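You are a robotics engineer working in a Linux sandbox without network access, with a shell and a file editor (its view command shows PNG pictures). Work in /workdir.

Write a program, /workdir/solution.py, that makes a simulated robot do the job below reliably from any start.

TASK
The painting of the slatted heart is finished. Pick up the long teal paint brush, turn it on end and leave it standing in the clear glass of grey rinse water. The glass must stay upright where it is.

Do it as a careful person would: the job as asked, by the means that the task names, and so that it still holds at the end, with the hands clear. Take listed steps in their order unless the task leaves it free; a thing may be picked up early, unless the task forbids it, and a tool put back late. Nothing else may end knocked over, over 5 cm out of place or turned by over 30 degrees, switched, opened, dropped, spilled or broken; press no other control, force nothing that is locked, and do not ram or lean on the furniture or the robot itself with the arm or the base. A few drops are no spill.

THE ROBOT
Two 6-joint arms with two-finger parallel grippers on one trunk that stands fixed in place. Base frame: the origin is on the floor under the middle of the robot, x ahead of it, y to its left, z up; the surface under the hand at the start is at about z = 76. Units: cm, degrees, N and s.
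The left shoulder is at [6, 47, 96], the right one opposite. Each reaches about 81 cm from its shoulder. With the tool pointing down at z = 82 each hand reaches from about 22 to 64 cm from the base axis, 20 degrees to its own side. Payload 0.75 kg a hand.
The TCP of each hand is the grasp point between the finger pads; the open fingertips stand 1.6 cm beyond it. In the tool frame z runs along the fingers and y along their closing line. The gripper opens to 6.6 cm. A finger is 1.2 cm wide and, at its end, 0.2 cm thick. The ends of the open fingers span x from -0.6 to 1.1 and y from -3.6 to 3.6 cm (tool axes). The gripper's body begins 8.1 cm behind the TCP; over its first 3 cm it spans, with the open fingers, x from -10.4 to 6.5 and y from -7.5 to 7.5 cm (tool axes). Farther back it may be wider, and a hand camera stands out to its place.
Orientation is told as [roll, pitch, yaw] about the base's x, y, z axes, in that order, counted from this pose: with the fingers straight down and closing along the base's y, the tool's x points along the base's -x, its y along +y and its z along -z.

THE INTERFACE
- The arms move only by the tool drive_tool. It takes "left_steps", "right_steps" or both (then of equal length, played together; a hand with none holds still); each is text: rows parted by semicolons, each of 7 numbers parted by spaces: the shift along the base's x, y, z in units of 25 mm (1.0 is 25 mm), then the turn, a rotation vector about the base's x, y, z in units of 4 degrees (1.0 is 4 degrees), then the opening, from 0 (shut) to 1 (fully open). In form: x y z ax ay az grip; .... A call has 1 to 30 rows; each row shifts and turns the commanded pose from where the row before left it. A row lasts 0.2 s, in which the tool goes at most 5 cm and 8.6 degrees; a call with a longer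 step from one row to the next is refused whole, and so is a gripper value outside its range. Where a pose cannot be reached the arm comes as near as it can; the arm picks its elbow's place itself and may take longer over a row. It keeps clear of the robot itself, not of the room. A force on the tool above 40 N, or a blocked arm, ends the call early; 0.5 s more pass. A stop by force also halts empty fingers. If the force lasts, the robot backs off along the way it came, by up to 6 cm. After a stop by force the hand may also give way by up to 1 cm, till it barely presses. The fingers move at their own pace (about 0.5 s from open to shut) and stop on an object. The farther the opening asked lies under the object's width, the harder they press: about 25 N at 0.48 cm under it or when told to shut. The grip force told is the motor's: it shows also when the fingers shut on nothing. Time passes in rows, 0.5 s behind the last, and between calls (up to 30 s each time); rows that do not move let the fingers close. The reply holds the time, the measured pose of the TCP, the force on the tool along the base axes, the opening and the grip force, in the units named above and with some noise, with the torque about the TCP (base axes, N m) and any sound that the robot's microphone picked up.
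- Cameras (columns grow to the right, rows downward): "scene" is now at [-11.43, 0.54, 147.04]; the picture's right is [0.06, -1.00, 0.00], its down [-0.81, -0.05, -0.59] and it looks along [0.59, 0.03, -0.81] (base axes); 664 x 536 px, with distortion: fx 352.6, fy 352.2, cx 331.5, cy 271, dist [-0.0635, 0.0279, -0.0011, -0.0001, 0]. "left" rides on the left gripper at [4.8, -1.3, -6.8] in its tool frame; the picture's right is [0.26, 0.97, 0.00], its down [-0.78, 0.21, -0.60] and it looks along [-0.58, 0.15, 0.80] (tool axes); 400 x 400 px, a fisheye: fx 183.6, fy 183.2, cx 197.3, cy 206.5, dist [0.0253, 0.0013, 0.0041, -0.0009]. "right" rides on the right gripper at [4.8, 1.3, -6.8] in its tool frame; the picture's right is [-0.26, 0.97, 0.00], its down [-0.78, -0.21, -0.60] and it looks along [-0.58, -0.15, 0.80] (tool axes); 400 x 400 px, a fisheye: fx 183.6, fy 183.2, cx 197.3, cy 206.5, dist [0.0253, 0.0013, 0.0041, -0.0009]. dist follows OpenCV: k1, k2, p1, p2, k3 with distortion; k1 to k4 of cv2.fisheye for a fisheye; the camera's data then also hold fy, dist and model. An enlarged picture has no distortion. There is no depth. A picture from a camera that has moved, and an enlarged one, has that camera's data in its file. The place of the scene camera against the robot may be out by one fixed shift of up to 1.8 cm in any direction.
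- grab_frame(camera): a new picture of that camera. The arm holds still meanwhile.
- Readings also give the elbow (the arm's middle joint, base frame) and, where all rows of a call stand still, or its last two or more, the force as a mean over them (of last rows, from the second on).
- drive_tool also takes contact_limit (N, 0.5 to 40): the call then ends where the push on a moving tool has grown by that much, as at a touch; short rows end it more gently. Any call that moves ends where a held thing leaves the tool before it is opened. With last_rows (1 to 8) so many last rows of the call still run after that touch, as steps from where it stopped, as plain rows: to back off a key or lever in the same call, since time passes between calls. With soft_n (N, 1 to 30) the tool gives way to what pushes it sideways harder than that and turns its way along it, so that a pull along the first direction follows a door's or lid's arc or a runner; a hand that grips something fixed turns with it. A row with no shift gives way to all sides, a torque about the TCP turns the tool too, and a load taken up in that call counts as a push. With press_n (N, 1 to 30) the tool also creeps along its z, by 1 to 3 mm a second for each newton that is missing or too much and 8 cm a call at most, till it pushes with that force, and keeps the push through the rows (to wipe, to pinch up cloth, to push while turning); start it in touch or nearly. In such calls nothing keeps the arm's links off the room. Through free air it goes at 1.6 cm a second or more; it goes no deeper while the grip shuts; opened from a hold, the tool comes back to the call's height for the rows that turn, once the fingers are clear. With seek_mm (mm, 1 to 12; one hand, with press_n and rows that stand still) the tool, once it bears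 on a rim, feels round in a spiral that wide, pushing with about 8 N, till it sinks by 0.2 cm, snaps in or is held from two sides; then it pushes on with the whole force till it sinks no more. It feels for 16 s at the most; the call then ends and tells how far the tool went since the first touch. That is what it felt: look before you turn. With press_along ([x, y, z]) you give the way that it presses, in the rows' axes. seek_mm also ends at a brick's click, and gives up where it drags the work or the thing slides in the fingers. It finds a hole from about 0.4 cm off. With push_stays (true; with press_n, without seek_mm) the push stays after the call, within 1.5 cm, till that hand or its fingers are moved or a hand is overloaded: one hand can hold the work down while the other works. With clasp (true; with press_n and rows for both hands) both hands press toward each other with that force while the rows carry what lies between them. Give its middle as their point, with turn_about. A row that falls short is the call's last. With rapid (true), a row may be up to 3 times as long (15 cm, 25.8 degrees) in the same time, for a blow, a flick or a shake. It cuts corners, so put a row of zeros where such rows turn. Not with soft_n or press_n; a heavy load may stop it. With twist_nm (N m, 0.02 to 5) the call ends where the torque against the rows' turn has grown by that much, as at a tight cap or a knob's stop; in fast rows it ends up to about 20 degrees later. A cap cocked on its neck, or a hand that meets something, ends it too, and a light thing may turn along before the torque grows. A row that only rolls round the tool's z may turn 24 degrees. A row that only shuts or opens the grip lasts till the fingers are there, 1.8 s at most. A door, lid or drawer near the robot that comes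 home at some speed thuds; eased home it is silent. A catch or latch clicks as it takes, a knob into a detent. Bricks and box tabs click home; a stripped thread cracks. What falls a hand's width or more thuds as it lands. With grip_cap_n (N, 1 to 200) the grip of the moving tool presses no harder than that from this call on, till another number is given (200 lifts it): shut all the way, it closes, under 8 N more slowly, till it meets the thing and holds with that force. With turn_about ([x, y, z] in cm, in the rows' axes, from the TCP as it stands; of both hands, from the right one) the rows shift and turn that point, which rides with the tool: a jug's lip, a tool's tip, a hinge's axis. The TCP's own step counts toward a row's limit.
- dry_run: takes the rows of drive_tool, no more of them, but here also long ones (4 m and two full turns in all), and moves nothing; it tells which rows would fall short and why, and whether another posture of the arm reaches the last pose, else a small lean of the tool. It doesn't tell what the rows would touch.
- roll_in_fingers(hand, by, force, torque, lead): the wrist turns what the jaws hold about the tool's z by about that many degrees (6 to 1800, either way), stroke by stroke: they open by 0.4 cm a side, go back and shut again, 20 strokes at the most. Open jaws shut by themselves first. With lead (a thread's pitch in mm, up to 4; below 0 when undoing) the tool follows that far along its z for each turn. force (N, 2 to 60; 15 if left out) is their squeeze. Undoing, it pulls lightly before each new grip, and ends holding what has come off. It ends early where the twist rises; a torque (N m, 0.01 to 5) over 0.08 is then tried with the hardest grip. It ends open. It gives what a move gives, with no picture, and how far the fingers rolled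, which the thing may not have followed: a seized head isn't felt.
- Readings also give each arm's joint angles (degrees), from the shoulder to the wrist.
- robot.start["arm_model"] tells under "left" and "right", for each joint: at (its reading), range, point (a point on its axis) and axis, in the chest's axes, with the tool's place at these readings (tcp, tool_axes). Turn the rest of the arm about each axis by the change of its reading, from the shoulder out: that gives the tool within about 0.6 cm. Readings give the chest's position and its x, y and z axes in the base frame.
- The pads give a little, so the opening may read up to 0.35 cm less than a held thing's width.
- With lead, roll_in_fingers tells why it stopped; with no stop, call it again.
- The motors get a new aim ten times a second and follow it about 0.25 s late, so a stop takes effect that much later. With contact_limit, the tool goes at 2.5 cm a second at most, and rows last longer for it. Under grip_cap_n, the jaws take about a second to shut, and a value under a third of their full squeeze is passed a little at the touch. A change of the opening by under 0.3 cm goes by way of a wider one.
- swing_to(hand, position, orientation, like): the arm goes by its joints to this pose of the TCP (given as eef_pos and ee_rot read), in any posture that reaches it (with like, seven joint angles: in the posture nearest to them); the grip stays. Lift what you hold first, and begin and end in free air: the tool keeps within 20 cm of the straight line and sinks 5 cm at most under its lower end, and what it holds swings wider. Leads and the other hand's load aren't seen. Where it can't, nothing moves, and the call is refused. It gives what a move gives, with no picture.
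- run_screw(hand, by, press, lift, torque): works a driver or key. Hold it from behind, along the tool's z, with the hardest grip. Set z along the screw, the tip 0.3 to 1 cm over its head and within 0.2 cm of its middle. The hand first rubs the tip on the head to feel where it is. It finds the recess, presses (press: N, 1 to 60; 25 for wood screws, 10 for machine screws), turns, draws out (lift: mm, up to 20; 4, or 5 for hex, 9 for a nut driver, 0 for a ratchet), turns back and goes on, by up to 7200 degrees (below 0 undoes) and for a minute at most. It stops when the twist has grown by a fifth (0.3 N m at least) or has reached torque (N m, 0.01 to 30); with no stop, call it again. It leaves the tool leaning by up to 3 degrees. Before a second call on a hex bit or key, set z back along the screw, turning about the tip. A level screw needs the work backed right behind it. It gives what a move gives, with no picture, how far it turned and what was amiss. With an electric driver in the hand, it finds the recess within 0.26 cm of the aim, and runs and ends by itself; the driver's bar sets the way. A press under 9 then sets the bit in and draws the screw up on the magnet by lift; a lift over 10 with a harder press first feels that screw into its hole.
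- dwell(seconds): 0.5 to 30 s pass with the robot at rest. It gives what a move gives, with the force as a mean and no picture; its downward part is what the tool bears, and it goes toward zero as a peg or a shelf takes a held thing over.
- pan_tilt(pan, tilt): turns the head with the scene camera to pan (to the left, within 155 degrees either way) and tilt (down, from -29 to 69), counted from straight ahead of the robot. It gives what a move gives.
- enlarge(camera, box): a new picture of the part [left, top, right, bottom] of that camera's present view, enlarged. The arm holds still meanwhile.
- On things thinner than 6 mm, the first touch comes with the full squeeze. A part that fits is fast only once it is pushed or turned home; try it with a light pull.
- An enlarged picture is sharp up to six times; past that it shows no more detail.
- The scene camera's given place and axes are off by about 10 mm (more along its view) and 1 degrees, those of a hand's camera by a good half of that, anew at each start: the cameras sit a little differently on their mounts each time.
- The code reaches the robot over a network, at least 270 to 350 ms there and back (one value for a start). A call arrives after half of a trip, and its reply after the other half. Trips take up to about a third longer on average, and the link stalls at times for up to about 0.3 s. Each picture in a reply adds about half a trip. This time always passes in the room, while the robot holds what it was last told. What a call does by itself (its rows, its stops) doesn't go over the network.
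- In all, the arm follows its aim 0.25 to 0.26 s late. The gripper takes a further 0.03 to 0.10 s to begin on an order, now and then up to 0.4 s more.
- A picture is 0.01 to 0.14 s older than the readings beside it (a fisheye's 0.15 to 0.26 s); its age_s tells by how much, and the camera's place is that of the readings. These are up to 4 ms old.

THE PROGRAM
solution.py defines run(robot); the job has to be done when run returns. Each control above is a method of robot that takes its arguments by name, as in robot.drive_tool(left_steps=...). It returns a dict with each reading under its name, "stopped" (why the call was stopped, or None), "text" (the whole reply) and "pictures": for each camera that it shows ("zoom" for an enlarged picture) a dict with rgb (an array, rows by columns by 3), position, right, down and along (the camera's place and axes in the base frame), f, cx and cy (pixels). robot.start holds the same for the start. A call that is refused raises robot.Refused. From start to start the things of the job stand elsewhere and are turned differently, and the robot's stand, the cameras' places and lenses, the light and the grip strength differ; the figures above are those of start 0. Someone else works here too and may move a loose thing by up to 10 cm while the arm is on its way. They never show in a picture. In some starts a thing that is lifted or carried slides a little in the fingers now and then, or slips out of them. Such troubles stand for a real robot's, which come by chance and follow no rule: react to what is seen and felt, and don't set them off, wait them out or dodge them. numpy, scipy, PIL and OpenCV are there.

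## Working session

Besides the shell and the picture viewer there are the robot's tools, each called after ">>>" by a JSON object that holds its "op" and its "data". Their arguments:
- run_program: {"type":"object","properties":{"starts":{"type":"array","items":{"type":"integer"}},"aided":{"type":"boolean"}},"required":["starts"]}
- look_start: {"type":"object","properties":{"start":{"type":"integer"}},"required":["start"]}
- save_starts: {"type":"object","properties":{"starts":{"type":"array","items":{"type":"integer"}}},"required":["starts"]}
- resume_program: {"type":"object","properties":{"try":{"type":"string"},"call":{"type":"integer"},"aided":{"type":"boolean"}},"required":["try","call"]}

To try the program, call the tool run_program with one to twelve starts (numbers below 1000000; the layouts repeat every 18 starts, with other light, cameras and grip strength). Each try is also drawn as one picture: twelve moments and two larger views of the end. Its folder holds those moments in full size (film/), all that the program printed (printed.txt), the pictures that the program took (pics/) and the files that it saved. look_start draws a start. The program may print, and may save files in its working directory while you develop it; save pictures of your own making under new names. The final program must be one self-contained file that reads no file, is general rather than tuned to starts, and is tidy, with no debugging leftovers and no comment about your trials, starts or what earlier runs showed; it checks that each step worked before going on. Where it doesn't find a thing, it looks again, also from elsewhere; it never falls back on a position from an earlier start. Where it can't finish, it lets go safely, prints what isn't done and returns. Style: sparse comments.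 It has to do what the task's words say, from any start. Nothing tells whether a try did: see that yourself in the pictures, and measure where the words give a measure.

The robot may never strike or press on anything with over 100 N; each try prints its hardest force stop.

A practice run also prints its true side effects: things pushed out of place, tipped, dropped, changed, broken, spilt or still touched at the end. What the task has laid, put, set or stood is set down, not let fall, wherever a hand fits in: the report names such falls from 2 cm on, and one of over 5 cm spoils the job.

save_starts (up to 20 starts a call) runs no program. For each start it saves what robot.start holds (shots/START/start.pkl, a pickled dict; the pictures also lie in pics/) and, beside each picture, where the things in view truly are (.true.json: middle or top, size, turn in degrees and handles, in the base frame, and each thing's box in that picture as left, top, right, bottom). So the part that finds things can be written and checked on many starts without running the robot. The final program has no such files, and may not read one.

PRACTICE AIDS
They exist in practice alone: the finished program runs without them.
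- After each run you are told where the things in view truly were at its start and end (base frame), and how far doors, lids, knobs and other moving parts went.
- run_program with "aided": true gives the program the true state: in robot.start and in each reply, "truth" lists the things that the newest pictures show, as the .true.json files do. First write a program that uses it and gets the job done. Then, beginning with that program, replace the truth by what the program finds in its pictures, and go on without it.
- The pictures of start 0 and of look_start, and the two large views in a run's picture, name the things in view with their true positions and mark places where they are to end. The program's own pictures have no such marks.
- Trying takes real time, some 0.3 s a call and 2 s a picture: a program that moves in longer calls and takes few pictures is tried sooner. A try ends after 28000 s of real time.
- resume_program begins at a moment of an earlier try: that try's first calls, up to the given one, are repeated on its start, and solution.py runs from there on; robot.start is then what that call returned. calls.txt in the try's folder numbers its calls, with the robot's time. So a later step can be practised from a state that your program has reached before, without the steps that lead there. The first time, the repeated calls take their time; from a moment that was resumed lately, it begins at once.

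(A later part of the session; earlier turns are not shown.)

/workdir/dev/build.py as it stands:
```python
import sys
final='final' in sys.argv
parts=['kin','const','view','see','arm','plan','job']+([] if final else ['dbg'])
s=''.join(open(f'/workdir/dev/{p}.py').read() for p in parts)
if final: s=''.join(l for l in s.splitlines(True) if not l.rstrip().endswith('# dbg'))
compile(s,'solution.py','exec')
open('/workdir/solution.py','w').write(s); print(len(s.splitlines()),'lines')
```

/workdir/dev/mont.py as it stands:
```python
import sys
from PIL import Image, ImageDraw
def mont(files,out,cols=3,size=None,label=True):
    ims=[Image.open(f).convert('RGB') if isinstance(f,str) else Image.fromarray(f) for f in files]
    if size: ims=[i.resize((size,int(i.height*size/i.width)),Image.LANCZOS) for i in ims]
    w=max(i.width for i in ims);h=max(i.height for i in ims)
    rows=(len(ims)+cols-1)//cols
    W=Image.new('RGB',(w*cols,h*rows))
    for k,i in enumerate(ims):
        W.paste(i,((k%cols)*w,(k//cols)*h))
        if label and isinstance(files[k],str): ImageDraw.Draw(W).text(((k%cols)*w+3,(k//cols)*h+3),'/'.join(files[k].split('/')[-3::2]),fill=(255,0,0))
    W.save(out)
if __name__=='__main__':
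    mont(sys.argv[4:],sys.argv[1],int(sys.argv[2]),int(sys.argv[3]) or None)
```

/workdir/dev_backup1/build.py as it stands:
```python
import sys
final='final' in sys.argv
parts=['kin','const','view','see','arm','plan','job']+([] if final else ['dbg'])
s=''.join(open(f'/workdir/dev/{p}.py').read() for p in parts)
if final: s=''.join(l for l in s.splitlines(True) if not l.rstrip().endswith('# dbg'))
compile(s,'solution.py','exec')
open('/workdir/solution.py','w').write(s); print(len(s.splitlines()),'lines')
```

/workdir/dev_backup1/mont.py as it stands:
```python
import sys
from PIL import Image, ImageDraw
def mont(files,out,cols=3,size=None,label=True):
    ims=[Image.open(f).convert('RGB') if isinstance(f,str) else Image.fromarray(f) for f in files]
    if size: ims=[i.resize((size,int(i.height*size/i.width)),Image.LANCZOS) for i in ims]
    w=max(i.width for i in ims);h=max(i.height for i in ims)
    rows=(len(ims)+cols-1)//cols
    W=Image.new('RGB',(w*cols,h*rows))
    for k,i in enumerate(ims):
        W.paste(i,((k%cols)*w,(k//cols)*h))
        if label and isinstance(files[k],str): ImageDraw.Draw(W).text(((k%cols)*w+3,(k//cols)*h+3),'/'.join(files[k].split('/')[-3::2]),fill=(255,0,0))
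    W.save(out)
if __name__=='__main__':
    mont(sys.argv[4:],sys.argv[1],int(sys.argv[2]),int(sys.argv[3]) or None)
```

```bash
cd /workdir; P=runs/034_start126/pics; Q=runs/034_start121/pics; python3 dev/mont.py /tmp/m.png 4 330 $P/048_zoom.png $P/049_zoom.png $P/054_zoom.png $P/055_zoom.png $P/098_zoom.png $P/101_zoom.png $P/110_zoom.png $P/111_zoom.png $Q/009_right.png $Q/011_right.png $Q/021_right.png $Q/046_right.png
```

```text
(no output)
```

View /tmp/m.png

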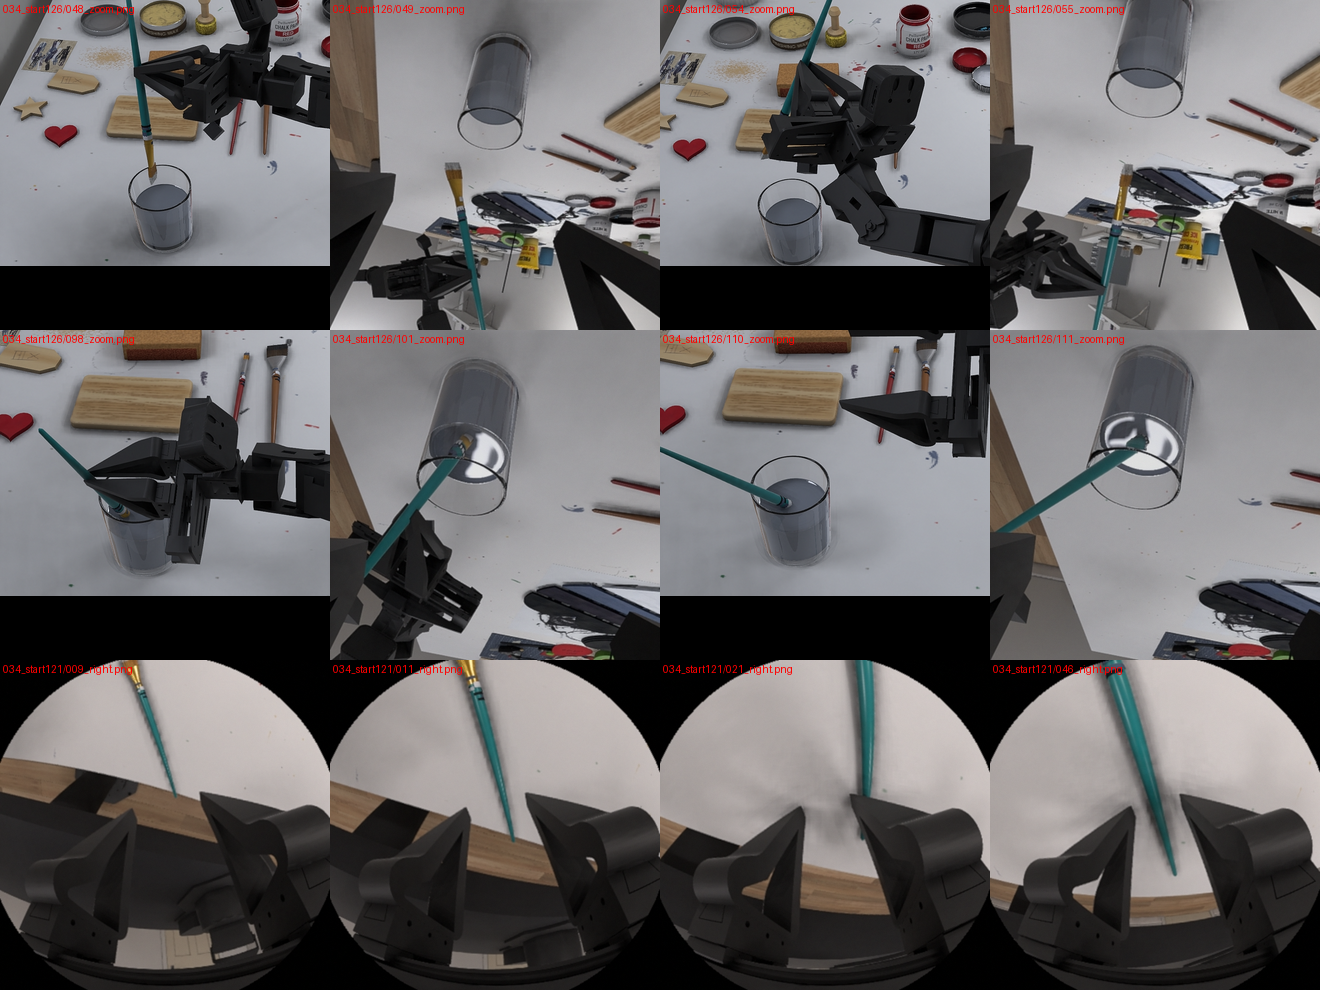

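>>> {"op": "run_program", "data": {"starts": [132,133,134,135,136,137,138,139,140,141,142,143]}}

```text
start 132: the program ran to its end; ended at 96 s after 53 calls; force stops 0; side effects: none; picture: runs/035_start132/film.png
truly, at the start (base frame, cm): teal flat brush middle [34.5, -11.9, 76.4], turned 57.0 degrees; rinse glass middle [32.5, 8.2, 80.6], turned 22.0 degrees; pine plaque middle [63.0, 17.0, 76.6], turned -90.0 degrees; small wooden heart middle [57.9, 31.0, 76.3], turned -80.0 degrees; fine brush middle [64.9, 4.1, 76.4], turned -2.0 degrees
truly, at the end (base frame, cm): teal flat brush middle [37.1, 8.8, 87.4], turned -170.0 degrees; rinse glass middle [32.5, 8.2, 80.6], turned 22.0 degrees; fine brush middle [64.9, 4.1, 76.4], turned -2.0 degrees; wide brush middle [66.0, -0.4, 76.5], turned 2.0 degrees; small wooden heart middle [57.9, 31.0, 76.3], turned -80.0 degrees; pine plaque middle [63.0, 17.0, 76.6], turned -90.0 degrees
The brush stands in the glass.

start 133: the program ran to its end; ended at 125 s after 69 calls; force stops 0; side effects: none; picture: runs/035_start133/film.png
truly, at the start (base frame, cm): teal flat brush middle [32.0, -14.9, 76.4], turned -106.0 degrees; rinse glass middle [43.9, 12.9, 80.6], turned -98.0 degrees; pine plaque middle [63.0, 17.0, 76.6], turned -90.0 degrees; small wooden heart middle [57.9, 31.0, 76.3], turned -80.0 degrees; fine brush middle [64.9, 4.1, 76.4], turned -2.0 degrees
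truly, at the end (base frame, cm): teal flat brush middle [47.9, 11.4, 86.7], turned 161.0 degrees; rinse glass middle [43.9, 12.9, 80.6], turned -98.0 degrees; small wooden heart middle [57.9, 31.0, 76.3], turned -80.0 degrees; wooden star middle [64.3, 37.6, 76.3], turned -70.0 degrees; fine brush middle [64.9, 4.1, 76.4], turned -2.0 degrees; pine plaque middle [63.0, 17.0, 76.6], turned -90.0 degrees; wide brush middle [66.0, -0.4, 76.5], turned 2.0 degrees; wooden tag middle [71.0, 32.0, 76.3], turned -102.0 degrees
Setback: the brush is not where it was
The brush stands in the glass.

start 134: the program ran to its end; ended at 96 s after 55 calls; force stops 0; side effects: none; picture: runs/035_start134/film.png
truly, at the start (base frame, cm): teal flat brush middle [32.9, -10.2, 76.4], turned -68.0 degrees; rinse glass middle [42.9, 8.5, 80.6], turned -65.0 degrees; fine brush middle [64.9, 14.1, 76.4], turned -2.0 degrees; pine plaque middle [63.0, 27.0, 76.6], turned -90.0 degrees; wide brush middle [66.0, 9.6, 76.5], turned 2.0 degrees
truly, at the end (base frame, cm): teal flat brush middle [47.5, 7.7, 87.3], turned 174.0 degrees; rinse glass middle [42.9, 8.5, 80.6], turned -65.0 degrees; small wooden heart middle [57.9, 41.0, 76.3], turned -80.0 degrees; pine plaque middle [63.0, 27.0, 76.6], turned -90.0 degrees; fine brush middle [64.9, 14.1, 76.4], turned -2.0 degrees; wide brush middle [66.0, 9.6, 76.5], turned 2.0 degrees; wooden star middle [64.3, 47.6, 76.3], turned -70.0 degrees; slatted wooden heart middle [72.9, -21.8, 76.4], turned 154.0 degrees; white paint lid middle [78.4, -5.3, 76.6], turned -90.0 degrees; wooden tag middle [71.0, 42.0, 76.3], turned -102.0 degrees; sanding block middle [75.0, 25.0, 77.4], turned -85.0 degrees
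The brush stands in the glass.

start 135: the program ran to its end; ended at 104 s after 58 calls; force stops 0; side effects: none; picture: runs/035_start135/film.png
truly, at the start (base frame, cm): teal flat brush middle [34.3, 9.3, 76.4], turned -29.0 degrees; rinse glass middle [52.0, 31.6, 80.6], turned 101.0 degrees; glue stick in the gun middle [56.9, -71.5, 77.4], slid to 0.0 (shut 0.0, open 4.8); emery board middle [65.7, -59.8, 76.4], turned -154.0 degrees; glue gun middle [64.4, -68.1, 77.8], turned -124.0 degrees; glue gun trigger middle [63.2, -68.3, 77.7], slid to -0.0 (shut 0.0, open 1.0); pine plaque middle [63.0, 37.0, 76.6], turned -90.0 degrees; small wooden heart middle [57.9, 51.0, 76.3], turned -80.0 degrees; fine brush middle [64.9, 24.1, 76.4], turned -2.0 degrees
truly, at the end (base frame, cm): teal flat brush middle [56.0, 33.9, 87.3], turned -150.0 degrees; rinse glass middle [52.0, 31.6, 80.6], turned 101.0 degrees; small wooden heart middle [57.9, 51.0, 76.3], turned -80.0 degrees; pine plaque middle [63.0, 37.0, 76.6], turned -90.0 degrees; wooden star middle [64.3, 57.6, 76.3], turned -70.0 degrees; wooden tag middle [71.0, 52.0, 76.3], turned -102.0 degrees; sanding block middle [75.0, 35.0, 77.4], turned -85.0 degrees; fine brush middle [64.9, 24.1, 76.4], turned -2.0 degrees; paint-clogged sandpaper middle [78.5, 58.5, 76.0]; wide brush middle [66.0, 19.6, 76.5], turned 2.0 degrees; slatted wooden heart middle [72.9, -11.8, 76.4], turned 154.0 degrees
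truly, parts that move: glue stick in the gun slides from 0 (shut) to 48 (open) mm: 0 at the start, 0 to 0 on the way, 0 at the end; glue gun trigger slides from 0 (shut) to 10 (open) mm: -0 at the start, -0 to -0 on the way, -0 at the end
The brush stands in the glass.

start 136: the program ran to its end; ended at 135 s after 79 calls; force stops 0; side effects: none; picture: runs/035_start136/film.png
truly, at the start (base frame, cm): teal flat brush middle [46.2, -10.1, 76.4], turned 101.0 degrees; rinse glass middle [33.9, 7.8, 80.6], turned 82.0 degrees
truly, at the end (base frame, cm): teal flat brush middle [38.1, 8.3, 86.7], turned -172.0 degrees; rinse glass middle [33.9, 7.8, 80.6], turned 82.0 degrees; small wooden heart middle [57.9, 41.0, 76.3], turned -80.0 degrees; wide brush middle [66.0, 9.6, 76.5], turned 2.0 degrees; fine brush middle [64.9, 14.0, 76.4], turned -2.0 degrees
Setback: right arm: stopped in row 9 (right hand): the held thing left the tool; the commanded pose is now the measured one
The brush stands in the glass.

start 137: the program ran to its end; ended at 103 s after 59 calls; force stops 0; side effects: none; picture: runs/035_start137/film.png
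truly, at the start (base frame, cm): teal flat brush middle [30.1, -17.4, 76.4], turned -84.0 degrees; rinse glass middle [40.7, 10.3, 80.6], turned 162.0 degrees; pine plaque middle [58.0, 12.0, 76.6], turned -90.0 degrees
truly, at the end (base frame, cm): teal flat brush middle [44.9, 10.9, 86.7], turned -175.0 degrees; rinse glass middle [40.7, 10.3, 80.6], turned 162.0 degrees; small wooden heart middle [52.9, 26.0, 76.3], turned -80.0 degrees; wooden star middle [59.3, 32.6, 76.3], turned -70.0 degrees; fine brush middle [59.9, -0.9, 76.4], turned -2.0 degrees; wide brush middle [61.0, -5.4, 76.5], turned 2.0 degrees; pine plaque middle [58.0, 12.0, 76.6], turned -90.0 degrees; wooden tag middle [66.0, 27.0, 76.3], turned -102.0 degrees; sanding block middle [70.0, 10.0, 77.4], turned -85.0 degrees
The brush stands in the glass.

start 138: the program ran to its end; ended at 92 s after 52 calls; force stops 0; side effects: none; picture: runs/035_start138/film.png
truly, at the start (base frame, cm): teal flat brush middle [44.1, -11.5, 76.4], turned 90.0 degrees; rinse glass middle [41.7, 11.1, 80.6], turned -150.0 degrees
truly, at the end (base frame, cm): teal flat brush middle [46.3, 10.8, 87.3], turned 174.0 degrees; rinse glass middle [41.7, 11.1, 80.6], turned -150.0 degrees; small wooden heart middle [52.9, 36.0, 76.3], turned -80.0 degrees; pine plaque middle [58.0, 22.0, 76.6], turned -90.0 degrees; wooden star middle [59.3, 42.6, 76.3], turned -70.0 degrees; fine brush middle [59.9, 9.0, 76.4], turned -2.0 degrees; wide brush middle [61.0, 4.6, 76.5], turned 2.0 degrees; wooden tag middle [66.0, 37.0, 76.3], turned -102.0 degrees; sanding block middle [70.0, 20.0, 77.4], turned -85.0 degrees; white paint lid middle [73.4, -10.3, 76.6], turned -90.0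 degrees
The brush stands in the glass.

start 139: the program ran to its end; ended at 142 s after 76 calls; force stops 0; side effects: none; picture: runs/035_start139/film.png
truly, at the start (base frame, cm): teal flat brush middle [33.9, -21.0, 76.4], turned 36.0 degrees; rinse glass middle [37.8, 8.9, 80.6], turned -8.0 degrees; fine brush middle [64.9, 14.0, 76.4], turned -2.0 degrees; wide brush middle [66.0, 9.6, 76.5], turned 2.0 degrees; pine plaque middle [63.0, 27.0, 76.6], turned -90.0 degrees
truly, at the end (base frame, cm): teal flat brush middle [42.4, 8.6, 87.3], turned 178.0 degrees; rinse glass middle [37.8, 8.9, 80.6], turned -8.0 degrees; small wooden heart middle [57.9, 41.0, 76.3], turned -80.0 degrees; pine plaque middle [63.0, 27.0, 76.6], turned -90.0 degrees; wide brush middle [66.0, 9.6, 76.5], turned 2.0 degrees; fine brush middle [64.9, 14.0, 76.4], turned -2.0 degrees; wooden star middle [64.3, 47.6, 76.3], turned -70.0 degrees
Setback: right arm: stopped in row 10 (right hand): the held thing left the tool; the commanded pose is now the measured one
The brush stands in the glass.

start 140: the program ran to its end; ended at 287 s after 117 calls; force stops 0; side effects: none; picture: runs/035_start140/film.png
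truly, at the start (base frame, cm): teal flat brush middle [52.0, -8.9, 76.4], turned -91.0 degrees; rinse glass middle [43.2, 2.2, 80.6], turned -178.0 degrees
truly, at the end (base frame, cm): teal flat brush middle [50.8, -2.1, 76.4], turned -92.0 degrees; rinse glass middle [43.3, 2.1, 80.6], turned -180.0 degrees; fine brush middle [69.9, 9.0, 76.4], turned -2.0 degrees; wide brush middle [71.0, 4.6, 76.5], turned 2.0 degrees; pine plaque middle [68.0, 22.0, 76.6], turned -90.0 degrees; sanding block middle [80.0, 20.0, 77.4], turned -85.0 degrees; small wooden heart middle [62.9, 36.0, 76.3], turned -80.0 degrees; white paint lid middle [83.4, -10.3, 76.6], turned -90.0 degrees
Setback: the brush is not where it was
Setback: the fingers missed the brush
Setback: there is no room to grip the brush this way
Setback: there is no room to grip the brush this way
Setback: there is no room to grip the brush this way
Setback: there is no room to grip the brush this way
Setback: there is no room to grip the brush this way
Setback: the fingers missed the brush
Setback: there is no room to grip the brush this way
Setback: left arm: stopped in row 9 (left hand): the held thing left the tool; the commanded pose is now the measured one
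Not done: the brush does not stand in the glass.

start 141: the program ran to its end; ended at 89 s after 52 calls; force stops 0; side effects: none; picture: runs/035_start141/film.png
truly, at the start (base frame, cm): teal flat brush middle [37.0, -10.8, 76.4], turned 99.0 degrees; rinse glass middle [43.6, 11.1, 80.6], turned -21.0 degrees; pine plaque middle [63.0, 27.0, 76.6], turned -90.0 degrees; fine brush middle [64.9, 14.0, 76.4], turned -2.0 degrees; small wooden heart middle [57.9, 41.0, 76.3], turned -80.0 degrees; wide brush middle [66.0, 9.6, 76.5], turned 2.0 degrees
truly, at the end (base frame, cm): teal flat brush middle [48.2, 11.6, 87.2], turned -174.0 degrees; rinse glass middle [43.6, 11.1, 80.6], turned -21.0 degrees; small wooden heart middle [57.9, 41.0, 76.3], turned -80.0 degrees; pine plaque middle [63.0, 27.0, 76.6], turned -90.0 degrees; wide brush middle [66.0, 9.6, 76.5], turned 2.0 degrees; fine brush middle [64.9, 14.0, 76.4], turned -2.0 degrees; wooden star middle [64.3, 47.6, 76.3], turned -70.0 degrees; wooden tag middle [71.0, 42.0, 76.3], turned -102.0 degrees; sanding block middle [75.0, 25.0, 77.4], turned -85.0 degrees
The brush stands in the glass.

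start 142: the program ran to its end; ended at 100 s after 57 calls; force stops 0; side effects: none; picture: runs/035_start142/film.png
truly, at the start (base frame, cm): teal flat brush middle [36.4, -12.8, 76.4], turned 130.0 degrees; rinse glass middle [23.4, 10.2, 80.6], turned -84.0 degrees; pine plaque middle [58.0, 22.0, 76.6], turned -90.0 degrees; fine brush middle [59.9, 9.1, 76.4], turned -2.0 degrees; wide brush middle [61.0, 4.6, 76.5], turned 2.0 degrees; small wooden heart middle [52.9, 36.0, 76.3], turned -80.0 degrees
truly, at the end (base frame, cm): teal flat brush middle [27.9, 10.8, 87.3], turned -169.0 degrees; rinse glass middle [23.4, 10.2, 80.6], turned -84.0 degrees; fine brush middle [59.9, 9.1, 76.4], turned -2.0 degrees; wide brush middle [61.0, 4.6, 76.5], turned 2.0 degrees
The brush stands in the glass.

start 143: the program ran to its end; ended at 166 s after 88 calls; force stops 0; side effects: none; picture: runs/035_start143/film.png
truly, at the start (base frame, cm): teal flat brush middle [31.7, -13.2, 76.4], turned 70.0 degrees; rinse glass middle [35.5, 29.5, 80.6], turned 82.0 degrees; pine plaque middle [58.0, 32.0, 76.6], turned -90.0 degrees; fine brush middle [59.9, 19.0, 76.4], turned -2.0 degrees; small wooden heart middle [52.9, 46.0, 76.3], turned -80.0 degrees
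truly, at the end (base frame, cm): teal flat brush middle [39.9, 30.9, 87.3], turned -163.0 degrees; rinse glass middle [35.5, 29.5, 80.6], turned 82.0 degrees; small wooden heart middle [52.9, 46.0, 76.3], turned -80.0 degrees; wooden star middle [59.3, 52.6, 76.3], turned -70.0 degrees; pine plaque middle [58.0, 32.0, 76.6], turned -90.0 degrees; fine brush middle [59.9, 19.0, 76.4], turned -2.0 degrees; wide brush middle [61.0, 14.6, 76.5], turned 2.0 degrees; wooden tag middle [66.0, 47.0, 76.3], turned -102.0 degrees
Setback: the brush has to be laid down and gripped anew
The brush stands in the glass.
```

>>> {"op": "run_program", "data": {"starts": [50004,50005,50006,50007,50008,50009,50010,50011,50012,50013,50014,50015]}}

```text
start 50004: the program ran to its end; ended at 107 s after 58 calls; force stops 0; side effects: none; picture: runs/036_start50004/film.png
truly, at the start (base frame, cm): teal flat brush middle [50.6, -24.2, 76.4], turned 92.0 degrees; rinse glass middle [45.7, 16.6, 80.6], turned -152.0 degrees
truly, at the end (base frame, cm): teal flat brush middle [50.1, 15.2, 87.3], turned 164.0 degrees; rinse glass middle [45.7, 16.6, 80.6], turned -152.0 degrees; small wooden heart middle [62.9, 36.0, 76.3], turned -80.0 degrees; fine brush middle [69.9, 9.1, 76.4], turned -2.0 degrees; wide brush middle [71.0, 4.6, 76.5], turned 2.0 degrees; wooden star middle [69.3, 42.6, 76.3], turned -70.0 degrees; pine plaque middle [68.0, 22.0, 76.6], turned -90.0 degrees; wooden tag middle [76.0, 37.0, 76.3], turned -102.0 degrees
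The brush stands in the glass.

start 50005: the program ran to its end; ended at 95 s after 53 calls; force stops 0; side effects: none; picture: runs/036_start50005/film.png
truly, at the start (base frame, cm): teal flat brush middle [38.0, -10.4, 76.4], turned 139.0 degrees; rinse glass middle [41.2, 13.2, 80.6], turned -104.0 degrees
truly, at the end (base frame, cm): teal flat brush middle [45.7, 12.1, 87.3], turned 168.0 degrees; rinse glass middle [41.2, 13.2, 80.6], turned -104.0 degrees; small wooden heart middle [62.9, 36.0, 76.3], turned -80.0 degrees; pine plaque middle [68.0, 22.0, 76.6], turned -90.0 degrees; fine brush middle [69.9, 9.1, 76.4], turned -2.0 degrees; wide brush middle [71.0, 4.6, 76.5], turned 2.0 degrees; wooden star middle [69.3, 42.6, 76.3], turned -70.0 degrees
The brush stands in the glass.

start 50006: the program ran to its end; ended at 137 s after 74 calls; force stops 0; side effects: none; picture: runs/036_start50006/film.png
truly, at the start (base frame, cm): teal flat brush middle [42.7, -15.9, 76.4], turned 4.0 degrees; rinse glass middle [40.0, 12.7, 80.6], turned 31.0 degrees
truly, at the end (base frame, cm): teal flat brush middle [44.3, 12.9, 86.8], turned 178.0 degrees; rinse glass middle [40.0, 12.7, 80.6], turned 31.0 degrees; small wooden heart middle [62.9, 46.0, 76.3], turned -80.0 degrees; pine plaque middle [68.0, 32.0, 76.6], turned -90.0 degrees
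Setback: the brush is not between the fingers
The brush stands in the glass.

start 50007: the program ran to its end; ended at 95 s after 57 calls; force stops 0; side effects: none; picture: runs/036_start50007/film.png
truly, at the start (base frame, cm): teal flat brush middle [37.0, -18.8, 76.4], turned -116.0 degrees; rinse glass middle [40.3, 10.6, 80.6], turned 13.0 degrees
truly, at the end (base frame, cm): teal flat brush middle [44.4, 11.6, 86.7], turned -167.0 degrees; rinse glass middle [40.3, 10.6, 80.6], turned 13.0 degrees; small wooden heart middle [52.9, 36.0, 76.3], turned -80.0 degrees; wide brush middle [61.0, 4.6, 76.5], turned 2.0 degrees; fine brush middle [59.9, 9.0, 76.4], turned -2.0 degrees; wooden star middle [59.3, 42.6, 76.3], turned -70.0 degrees; pine plaque middle [58.0, 22.0, 76.6], turned -90.0 degrees; wooden tag middle [66.0, 37.0, 76.3], turned -102.0 degrees; white paint lid middle [73.4, -10.3, 76.6], turned -90.0 degrees
The brush stands in the glass.

start 50008: the program ran to its end; ended at 97 s after 58 calls; force stops 0; side effects: none; picture: runs/036_start50008/film.png
truly, at the start (base frame, cm): teal flat brush middle [32.5, -10.7, 76.4], turned -75.0 degrees; rinse glass middle [32.6, 19.9, 80.6], turned -139.0 degrees; pine plaque middle [58.0, 22.0, 76.6], turned -90.0 degrees; small wooden heart middle [52.9, 36.0, 76.3], turned -80.0 degrees; fine brush middle [59.9, 9.1, 76.4], turned -2.0 degrees; wide brush middle [61.0, 4.6, 76.5], turned 2.0 degrees; wooden star middle [59.3, 42.6, 76.3], turned -70.0 degrees; sanding block middle [70.0, 20.0, 77.4], turned -85.0 degrees; wooden tag middle [66.0, 37.0, 76.3], turned -102.0 degrees
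truly, at the end (base frame, cm): teal flat brush middle [37.2, 19.5, 87.3], turned 177.0 degrees; rinse glass middle [32.6, 19.9, 80.6], turned -139.0 degrees; fine brush middle [59.9, 9.1, 76.4], turned -2.0 degrees; pine plaque middle [58.0, 22.0, 76.6], turned -90.0 degrees; wide brush middle [61.0, 4.6, 76.5], turned 2.0 degrees; small wooden heart middle [52.9, 36.0, 76.3], turned -80.0 degrees
The brush stands in the glass.

start 50009: the program ran to its end; ended at 298 s after 154 calls; force stops 0; side effects: none; picture: runs/036_start50009/film.png
truly, at the start (base frame, cm): teal flat brush middle [33.8, -11.1, 76.4], turned -26.0 degrees; rinse glass middle [37.3, 8.2, 80.6], turned -134.0 degrees; pine plaque middle [63.0, 17.0, 76.6], turned -90.0 degrees; small wooden heart middle [57.9, 31.0, 76.3], turned -80.0 degrees; fine brush middle [64.9, 4.1, 76.4], turned -2.0 degrees
truly, at the end (base frame, cm): teal flat brush middle [41.8, 7.3, 87.2], turned 166.0 degrees; rinse glass middle [37.3, 8.2, 80.6], turned -134.0 degrees; small wooden heart middle [57.9, 31.0, 76.3], turned -80.0 degrees; pine plaque middle [63.0, 17.0, 76.6], turned -90.0 degrees; fine brush middle [64.9, 4.1, 76.4], turned -2.0 degrees; wide brush middle [66.0, -0.4, 76.5], turned 2.0 degrees; wooden star middle [64.3, 37.6, 76.3], turned -70.0 degrees
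Setback: right arm: stopped in row 11 (right hand): the held thing left the tool; the commanded pose is now the measured one
Setback: the glass is out of reach with the brush held this way
Setback: right arm: stopped in row 10 (right hand): the held thing left the tool; the commanded pose is now the measured one
The brush stands in the glass.

start 50010: the program ran to its end; ended at 137 s after 77 calls; force stops 0; side effects: none; picture: runs/036_start50010/film.png
truly, at the start (base frame, cm): teal flat brush middle [34.5, -11.9, 76.4], turned 57.0 degrees; rinse glass middle [32.5, 8.2, 80.6], turned 22.0 degrees
truly, at the end (base frame, cm): teal flat brush middle [37.0, 9.2, 87.3], turned -168.0 degrees; rinse glass middle [32.5, 8.2, 80.6], turned 22.0 degrees; small wooden heart middle [57.9, 31.0, 76.3], turned -80.0 degrees; fine brush middle [64.9, 4.1, 76.4], turned -2.0 degrees; wide brush middle [66.0, -0.4, 76.5], turned 2.0 degrees; wooden star middle [64.3, 37.6, 76.3], turned -70.0 degrees; pine plaque middle [63.0, 17.0, 76.6], turned -90.0 degrees
Setback: right arm: stopped in row 9 (right hand): the held thing left the tool; the commanded pose is now the measured one
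The brush stands in the glass.

start 50011: the program ran to its end; ended at 94 s after 59 calls; force stops 0; side effects: none; picture: runs/036_start50011/film.png
truly, at the start (base frame, cm): teal flat brush middle [32.0, -14.9, 76.4], turned -106.0 degrees; rinse glass middle [43.9, 12.9, 80.6], turned -98.0 degrees; pine plaque middle [63.0, 17.0, 76.6], turned -90.0 degrees; fine brush middle [64.9, 4.1, 76.4], turned -2.0 degrees; small wooden heart middle [57.9, 31.0, 76.3], turned -80.0 degrees; wide brush middle [66.0, -0.4, 76.5], turned 2.0 degrees
truly, at the end (base frame, cm): teal flat brush middle [48.4, 12.0, 87.3], turned 168.0 degrees; rinse glass middle [43.9, 12.9, 80.6], turned -98.0 degrees; small wooden heart middle [57.9, 31.0, 76.3], turned -80.0 degrees; fine brush middle [64.9, 4.1, 76.4], turned -2.0 degrees; wooden star middle [64.3, 37.6, 76.3], turned -70.0 degrees; pine plaque middle [63.0, 17.0, 76.6], turned -90.0 degrees; wide brush middle [66.0, -0.4, 76.5], turned 2.0 degrees; wooden tag middle [71.0, 32.0, 76.3], turned -102.0 degrees; sanding block middle [75.0, 15.0, 77.4], turned -85.0 degrees
The brush stands in the glass.

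start 50012: the program ran to its end; ended at 107 s after 61 calls; force stops 0; side effects: none; picture: runs/036_start50012/film.png
truly, at the start (base frame, cm): teal flat brush middle [32.9, -10.2, 76.4], turned -68.0 degrees; rinse glass middle [42.9, 8.5, 80.6], turned -65.0 degrees
truly, at the end (base frame, cm): teal flat brush middle [47.1, 9.3, 86.7], turned -171.0 degrees; rinse glass middle [42.9, 8.5, 80.6], turned -65.0 degrees; pine plaque middle [63.0, 27.0, 76.6], turned -90.0 degrees; small wooden heart middle [57.9, 41.0, 76.3], turned -80.0 degrees; fine brush middle [64.9, 14.1, 76.4], turned -2.0 degrees; wide brush middle [66.0, 9.6, 76.5], turned 2.0 degrees; wooden star middle [64.3, 47.6, 76.3], turned -70.0 degrees; sanding block middle [75.0, 25.0, 77.4], turned -85.0 degrees; wooden tag middle [71.0, 42.0, 76.3], turned -102.0 degrees; white paint lid middle [78.4, -5.3, 76.6], turned -90.0 degrees; slatted wooden heart middle [72.9, -21.8, 76.4], turned 154.0 degrees
The brush stands in the glass.

start 50013: the program ran to its end; ended at 100 s after 60 calls; force stops 0; side effects: none; picture: runs/036_start50013/film.png
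truly, at the start (base frame, cm): teal flat brush middle [34.3, 9.3, 76.4], turned -29.0 degrees; rinse glass middle [52.0, 31.6, 80.6], turned 101.0 degrees; glue stick in the gun middle [56.9, -71.5, 77.4], slid to 0.0 (shut 0.0, open 4.8); emery board middle [65.7, -59.8, 76.4], turned -154.0 degrees; glue gun middle [64.4, -68.1, 77.8], turned -124.0 degrees; glue gun trigger middle [63.2, -68.3, 77.7], slid to -0.0 (shut 0.0, open 1.0)
truly, at the end (base frame, cm): teal flat brush middle [56.1, 33.7, 87.3], turned -151.0 degrees; rinse glass middle [52.0, 31.6, 80.6], turned 101.0 degrees; small wooden heart middle [57.9, 51.0, 76.3], turned -80.0 degrees; pine plaque middle [63.0, 37.0, 76.6], turned -90.0 degrees; wooden star middle [64.3, 57.6, 76.3], turned -70.0 degrees; wooden tag middle [71.0, 52.0, 76.3], turned -102.0 degrees; sanding block middle [75.0, 35.0, 77.4], turned -85.0 degrees; fine brush middle [64.9, 24.1, 76.4], turned -2.0 degrees; wide brush middle [66.0, 19.6, 76.5], turned 2.0 degrees; paint-clogged sandpaper middle [78.5, 58.5, 76.0]; slatted wooden heart middle [72.9, -11.8, 76.4], turned 154.0 degrees
truly, parts that move: glue stick in the gun slides from 0 (shut) to 48 (open) mm: 0 at the start, 0 to 0 on the way, 0 at the end; glue gun trigger slides from 0 (shut) to 10 (open) mm: -0 at the start, -0 to -0 on the way, -0 at the end
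The brush stands in the glass.

start 50014: the program ran to its end; ended at 140 s after 81 calls; force stops 0; side effects: none; picture: runs/036_start50014/film.png
truly, at the start (base frame, cm): teal flat brush middle [46.2, -10.1, 76.4], turned 101.0 degrees; rinse glass middle [33.9, 7.8, 80.6], turned 82.0 degrees
truly, at the end (base frame, cm): teal flat brush middle [38.1, 8.0, 86.7], turned 180.0 degrees; rinse glass middle [33.9, 7.8, 80.6], turned 82.0 degrees; small wooden heart middle [57.9, 41.0, 76.3], turned -80.0 degrees; wide brush middle [66.0, 9.6, 76.5], turned 2.0 degrees; fine brush middle [64.9, 14.1, 76.4], turned -2.0 degrees
Setback: the brush is not between the fingers
The brush stands in the glass.

start 50015: the program ran to its end; ended at 96 s after 57 calls; force stops 0; side effects: none; picture: runs/036_start50015/film.png
truly, at the start (base frame, cm): teal flat brush middle [30.1, -17.4, 76.4], turned -84.0 degrees; rinse glass middle [40.7, 10.3, 80.6], turned 162.0 degrees; pine plaque middle [58.0, 12.0, 76.6], turned -90.0 degrees; small wooden heart middle [52.9, 26.0, 76.3], turned -80.0 degrees; fine brush middle [59.9, -0.9, 76.4], turned -2.0 degrees; wide brush middle [61.0, -5.4, 76.5], turned 2.0 degrees; wooden star middle [59.3, 32.6, 76.3], turned -70.0 degrees; sanding block middle [70.0, 10.0, 77.4], turned -85.0 degrees
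truly, at the end (base frame, cm): teal flat brush middle [45.3, 10.3, 87.3], turned -180.0 degrees; rinse glass middle [40.7, 10.3, 80.6], turned 162.0 degrees; small wooden heart middle [52.9, 26.0, 76.3], turned -80.0 degrees; wooden star middle [59.3, 32.6, 76.3], turned -70.0 degrees; fine brush middle [59.9, -0.9, 76.4], turned -2.0 degrees; wide brush middle [61.0, -5.4, 76.5], turned 2.0 degrees; pine plaque middle [58.0, 12.0, 76.6], turned -90.0 degrees; wooden tag middle [66.0, 27.0, 76.3], turned -102.0 degrees; sanding block middle [70.0, 10.0, 77.4], turned -85.0 degrees
The brush stands in the glass.
```

View /workdir/runs/035_start140/film.png

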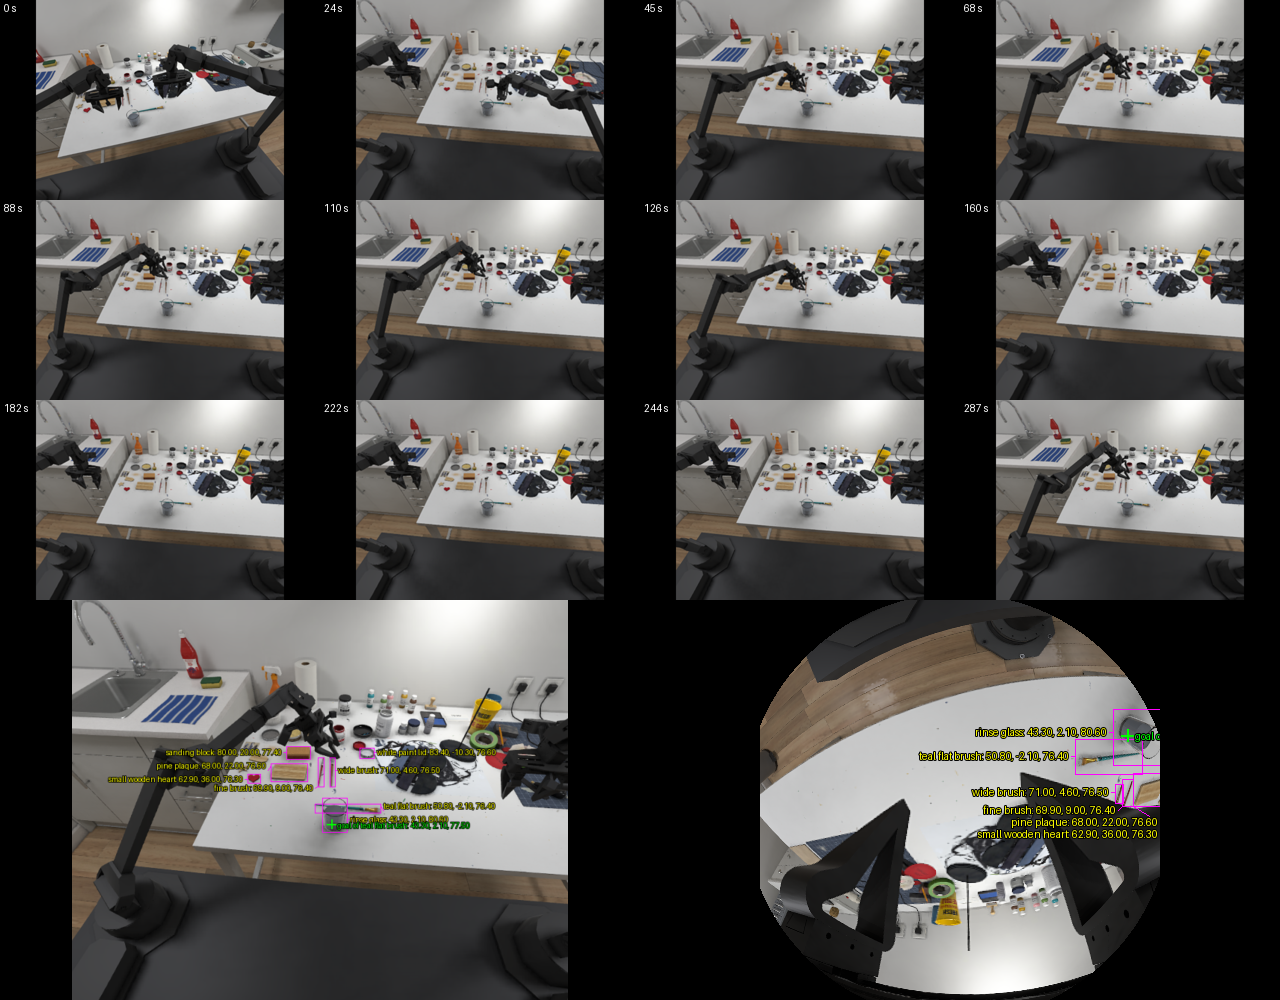

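```bash
cd /workdir; ls runs/035_start140/pics | grep png | tr '\n' ' '; cp solution.py /tmp/v2.py; sed -i 's/^FORCE = .*/FORCE = {}/' dev/dbg.py; python3 dev/build.py; P=runs/035_start140/pics; python3 dev/mont.py /tmp/m.png 6 220 $(ls $P/*left.png $P/*right.png | sort | grep -v /000_)
```

```text
000_left.png 000_right.png 000_scene.png 005_scene.png 008_right.png 011_right.png 018_scene.png 021_left.png 023_left.png 032_left.png 041_scene.png 044_left.png 051_scene.png 054_left.png 061_scene.png 064_left.png 070_scene.png 073_left.png 079_scene.png 082_left.png 088_scene.png 090_left.png 094_left.png 103_left.png 111_scene.png 113_left.png 119_scene.png 121_left.png 124_left.png 136_left.png 1273 lines
```

View /tmp/m.png

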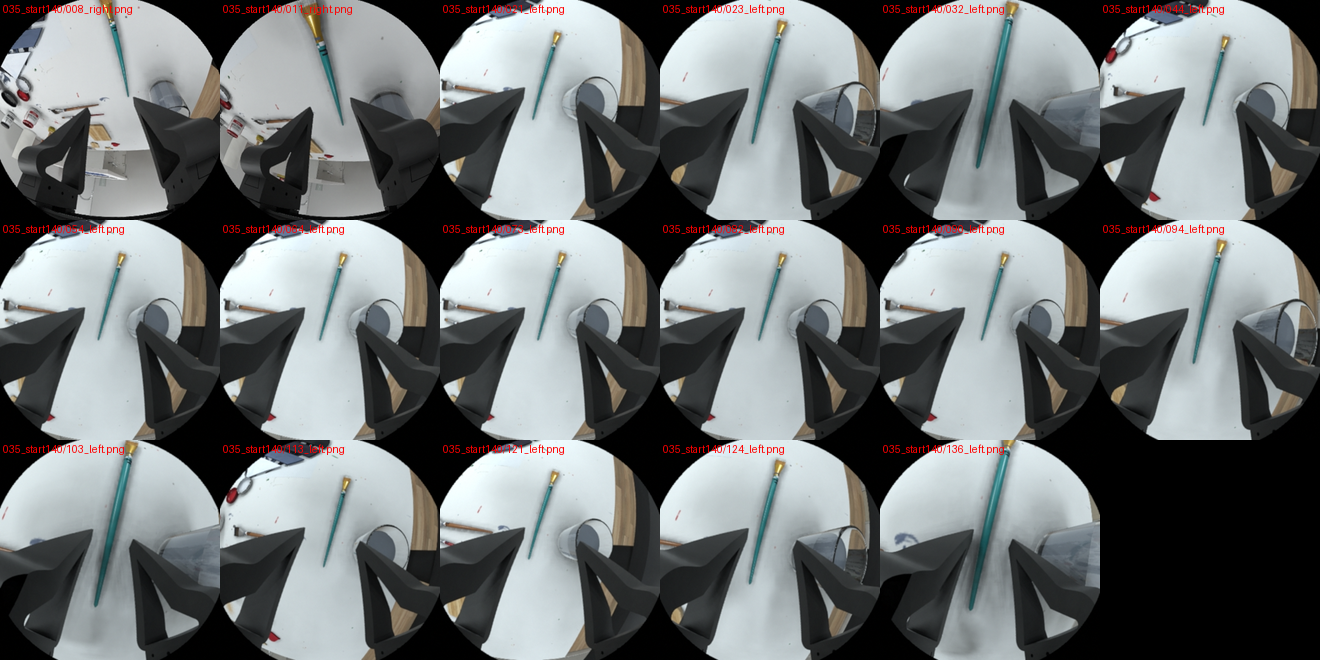

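>>> {"op": "run_program", "data": {"starts": [140], "aided": true}}

```text
start 140: the program ran to its end; ended at 104 s after 60 calls; force stops 0; side effects: none; picture: runs/037_start140/film.png
truly, at the start (base frame, cm): teal flat brush middle [52.0, -8.9, 76.4], turned -91.0 degrees; rinse glass middle [43.2, 2.2, 80.6], turned -178.0 degrees
truly, at the end (base frame, cm): teal flat brush middle [45.1, -1.6, 86.8], turned 120.0 degrees; rinse glass middle [43.2, 2.2, 80.6], turned -178.0 degrees; small wooden heart middle [62.9, 36.0, 76.3], turned -80.0 degrees; pine plaque middle [68.0, 22.0, 76.6], turned -90.0 degrees; fine brush middle [69.9, 9.0, 76.4], turned -2.0 degrees; wooden star middle [69.3, 42.6, 76.3], turned -70.0 degrees; wide brush middle [71.0, 4.6, 76.5], turned 2.0 degrees; wooden tag middle [76.0, 37.0, 76.3], turned -102.0 degrees; sanding block middle [80.0, 20.0, 77.4], turned -85.0 degrees
[4 8s] plan ('right', Grip(pitch=-12, roll=7, length=15.5), np.True_) 4.1
The brush stands in the glass.
```

```bash
cd /workdir; awk '{printf "%s:%s %s | ", $1,$2,$4}' runs/035_start140/calls.txt; echo; sed -n 56,100p dev/dbg.py; grep -n "# dbg" dev/job.py dev/arm.py dev/plan.py | cut -c1-200
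```

```text
1:3.2 drive_tool | 2:6.3 drive_tool | 3:7.9 pan_tilt | 4:8.2 grab_frame | 5:18.2 drive_tool | 6:18.6 grab_frame | 7:22.2 drive_tool | 8:23.3 drive_tool | 9:23.7 grab_frame | 10:25.1 drive_tool | 11:28.3 drive_tool | 12:30.0 drive_tool | 13:35.1 drive_tool | 14:35.4 grab_frame | 15:44.5 drive_tool | 16:44.9 grab_frame | 17:48.5 drive_tool | 18:48.8 grab_frame | 19:50.4 drive_tool | 20:52.5 drive_tool | 21:53.8 drive_tool | 22:55.2 drive_tool | 23:56.5 drive_tool | 24:57.8 drive_tool | 25:58.1 grab_frame | 26:59.8 drive_tool | 27:61.0 drive_tool | 28:62.8 drive_tool | 29:66.9 drive_tool | 30:68.2 drive_tool | 31:73.3 drive_tool | 32:73.7 grab_frame | 33:82.3 drive_tool | 34:82.7 grab_frame | 35:85.4 drive_tool | 36:87.8 drive_tool | 37:89.1 drive_tool | 38:94.3 drive_tool | 39:94.6 grab_frame | 40:104.0 drive_tool | 41:104.3 grab_frame | 42:107.2 drive_tool | 43:109.7 drive_tool | 44:111.0 drive_tool | 45:116.2 drive_tool | 46:116.5 grab_frame | 47:125.8 drive_tool | 48:126.2 grab_frame | 49:129.1 drive_tool | 50:131.7 drive_tool | 51:132.9 drive_tool | 52:138.1 drive_tool | 53:138.4 grab_frame | 54:147.9 drive_tool | 55:148.3 grab_frame | 56:151.3 drive_tool | 57:153.8 drive_tool | 58:154.9 drive_tool | 59:160.1 drive_tool | 60:160.4 grab_frame | 61:169.7 drive_tool | 62:170.1 grab_frame | 63:173.0 drive_tool | 64:175.6 drive_tool | 65:176.8 drive_tool | 66:181.9 drive_tool | 67:182.3 grab_frame | 68:191.2 drive_tool | 69:191.6 grab_frame | 70:195.1 drive_tool | 71:196.2 drive_tool | 72:196.5 grab_frame | 73:198.1 drive_tool | 74:199.3 drive_tool | 75:201.2 drive_tool | 76:202.4 drive_tool | 77:203.7 drive_tool | 78:205.0 drive_tool | 79:206.3 drive_tool | 80:206.6 grab_frame | 81:208.2 drive_tool | 82:209.5 drive_tool | 83:211.2 drive_tool | 84:215.2 drive_tool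 | 85:216.5 drive_tool | 86:221.6 drive_tool | 87:221.9 grab_frame | 88:231.9 drive_tool | 89:232.2 grab_frame | 90:235.2 drive_tool | 91:237.6 drive_tool | 92:238.9 drive_tool | 93:244.0 drive_tool | 94:244.3 grab_frame | 95:253.4 drive_tool | 96:253.8 grab_frame | 97:257.3 drive_tool | 98:257.6 grab_frame | 99:259.1 drive_tool | 100:261.2 drive_tool | 101:262.6 drive_tool | 102:264.0 drive_tool | 103:265.4 drive_tool | 104:266.7 drive_tool | 105:268.1 drive_tool | 106:269.5 drive_tool | 107:270.9 drive_tool | 108:272.1 drive_tool | 109:272.5 grab_frame | 110:274.1 drive_tool | 111:275.4 drive_tool | 112:276.7 drive_tool | 113:278.6 drive_tool | 114:281.7 drive_tool | 115:283.5 drive_tool | 116:285.8 drive_tool | 117:287.1 drive_tool | 
    return plan
def dbg_picked(job):
    f = _forced(job)
    if 'glass' in f and not DBG.get('picked'):
        job.glass = job.glass + f['glass']; job.scene_error = job.scene_error; dbg('forced', 'glass', f['glass'])
    DBG['picked'] = True
    if 'pivot' in f and not DBG.get('pivoted'):
        DBG['pivoted'] = True; arm = job.arm; job.lift_clear(); row = "0 0 0 0 0 0 0"; shake = '0 0 1 0 0 0 0;0 0 -1 0 0 0 0;' + row
        for cap in f['pivot']:
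            r = job.robot.drive_tool(**{arm.name + '_steps': shake}, grip_cap_n=cap)
        r = job.robot.drive_tool(**{arm.name + '_steps': ';'.join([row] * 3)}, grip_cap_n=200); job.readings.update(r)
        job.robot.grab_frame(camera='scene'); dbg('forced', 'pivot', _true()[0]['foot_top_z'], arm.read('grip_width'))
def dbg_hover(job, height=None):
    f = _forced(job); arm = job.arm
    if 'drop' in f and not DBG.get('dropped') and f['drop'][0] == height:
        DBG['dropped'] = True; arm.shift(np.array(f['drop'][1], float))
        job.robot.drive_tool(**{arm.name + '_steps': "0 0 0 0 0 0 0.3;0 0 0 0 0 0 0.3"}); dbg('forced', 'drop')
        arm.send([arm.aim] * 3)
def dbg_blind(job, view, brush):
    f = _forced(job); DBG['views'] = DBG.get('views', 0) + 1
    dbg('  table view', DBG['views'], brush and (brush.collar - 6.25 * brush.axis, round(angle_about(UP, AHEAD, brush.axis)), round(float(brush.score), 1)), brush and job.placing and crosses_rim(view, brush, job.glass))
    return None if DBG['views'] <= f.get('blind', 0) else brush
def dbg_deny(job):
    DBG['denied'] = DBG.get('denied', 0) + 1
    return DBG['denied'] <= _forced(job).get('deny', 0)
dev/job.py:52:        dbg('order', [round(float(room(o)), 1) for o in (moves, moves[::-1])])  # dbg
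dev/job.py:89:            brush = dbg_blind(self, view, brush)  # dbg
dev/job.py:101:        dbg_survey(self, brush)  # dbg
dev/job.py:107:        dbg_brush(self, old, seen)  # dbg
dev/job.py:115:                dbg('  rim from hand', rim[0] - self.glass, view.onto_plane(rim[0], RIM * UP, UP) - self.glass, 'brush shift', shift)  # dbg
dev/job.py:156:        dbg_brush(self, brush, seen)  # dbg
dev/job.py:193:                dbg_sight(self, camera, view, rim, brush)  # dbg
dev/job.py:228:        dbg('  fit cost', round(fit.cost, 1), 'n', len(sights))  # dbg
dev/job.py:232:        dbg_measure(self, shift)  # dbg
dev/job.py:280:            dbg_hover(self)  # dbg
dev/job.py:294:                dbg_hover(self, height)  # dbg
dev/job.py:310:        dbg_state(self, 'open')  # dbg
dev/job.py:315:        dbg_state(self, 'back')  # dbg
dev/job.py:340:                dbg('final crossing', crossing.round(2), 'lean', np.degrees(np.arccos(abs(axis[2]))).round(1))  # dbg
dev/job.py:341:                if dbg_deny(self): break  # dbg
dev/job.py:384:        dbg('lay', spot.collar - 6.25 * spot.axis, spot.axis, q)  # dbg
dev/job.py:410:        plan = dbg_plan(self, plan)  # dbg
dev/job.py:416:        dbg_picked(self)  # dbg
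dev/job.py:425:    robot = dbg_wrap(robot)  # dbg
dev/arm.py:102:            dbg_move(self)  # dbg
dev/arm.py:177:                    chosen = rise  # dbg
dev/arm.py:178:        dbg('travel', self.name, 'rise', chosen, 'room', [round(float(room(q)), 1) for p, _, q in best[1::2]], [p.round().astype(int).tolist() for p, _, q in best[1::2]], goal)  # dbg
dev/plan.py:67:    dbg('plan', best and (best[0].name, *best[1:]), round(least, 1))  # dbg
```

>>> {"op": "resume_program", "data": {"try": "035_start140", "call": 13, "aided": true}}

```text
start 140: the program crashed; ended at 35 s after 0 calls; force stops 0; side effects: teal brush was dragged, not carried; picture: runs/038_start140/film.png
truly, at the start (base frame, cm): teal flat brush middle [52.0, -8.9, 76.4], turned -91.0 degrees; rinse glass middle [43.2, 2.2, 80.6], turned -178.0 degrees
truly, at the end (base frame, cm): teal flat brush middle [52.0, -3.8, 76.4], turned -91.0 degrees; rinse glass middle [43.2, 2.2, 80.6], turned -178.0 degrees; small wooden heart middle [62.9, 36.0, 76.3], turned -80.0 degrees
Traceback (most recent call last):
  File "solution.py", line 1179, in run
    job = Job(robot)
  File "solution.py", line 760, in __init__
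    self.arms = [Arm(robot, self.readings, name) for name in ("left", "right")]
                 ~~~^^^^^^^^^^^^^^^^^^^^^^^^^^^^
  File "solution.py", line 497, in __init__
    camera = View(readings["pictures"][name])
                  ~~~~~~~~~~~~~~~~~~~~^^^^^^
KeyError: 'left'
```

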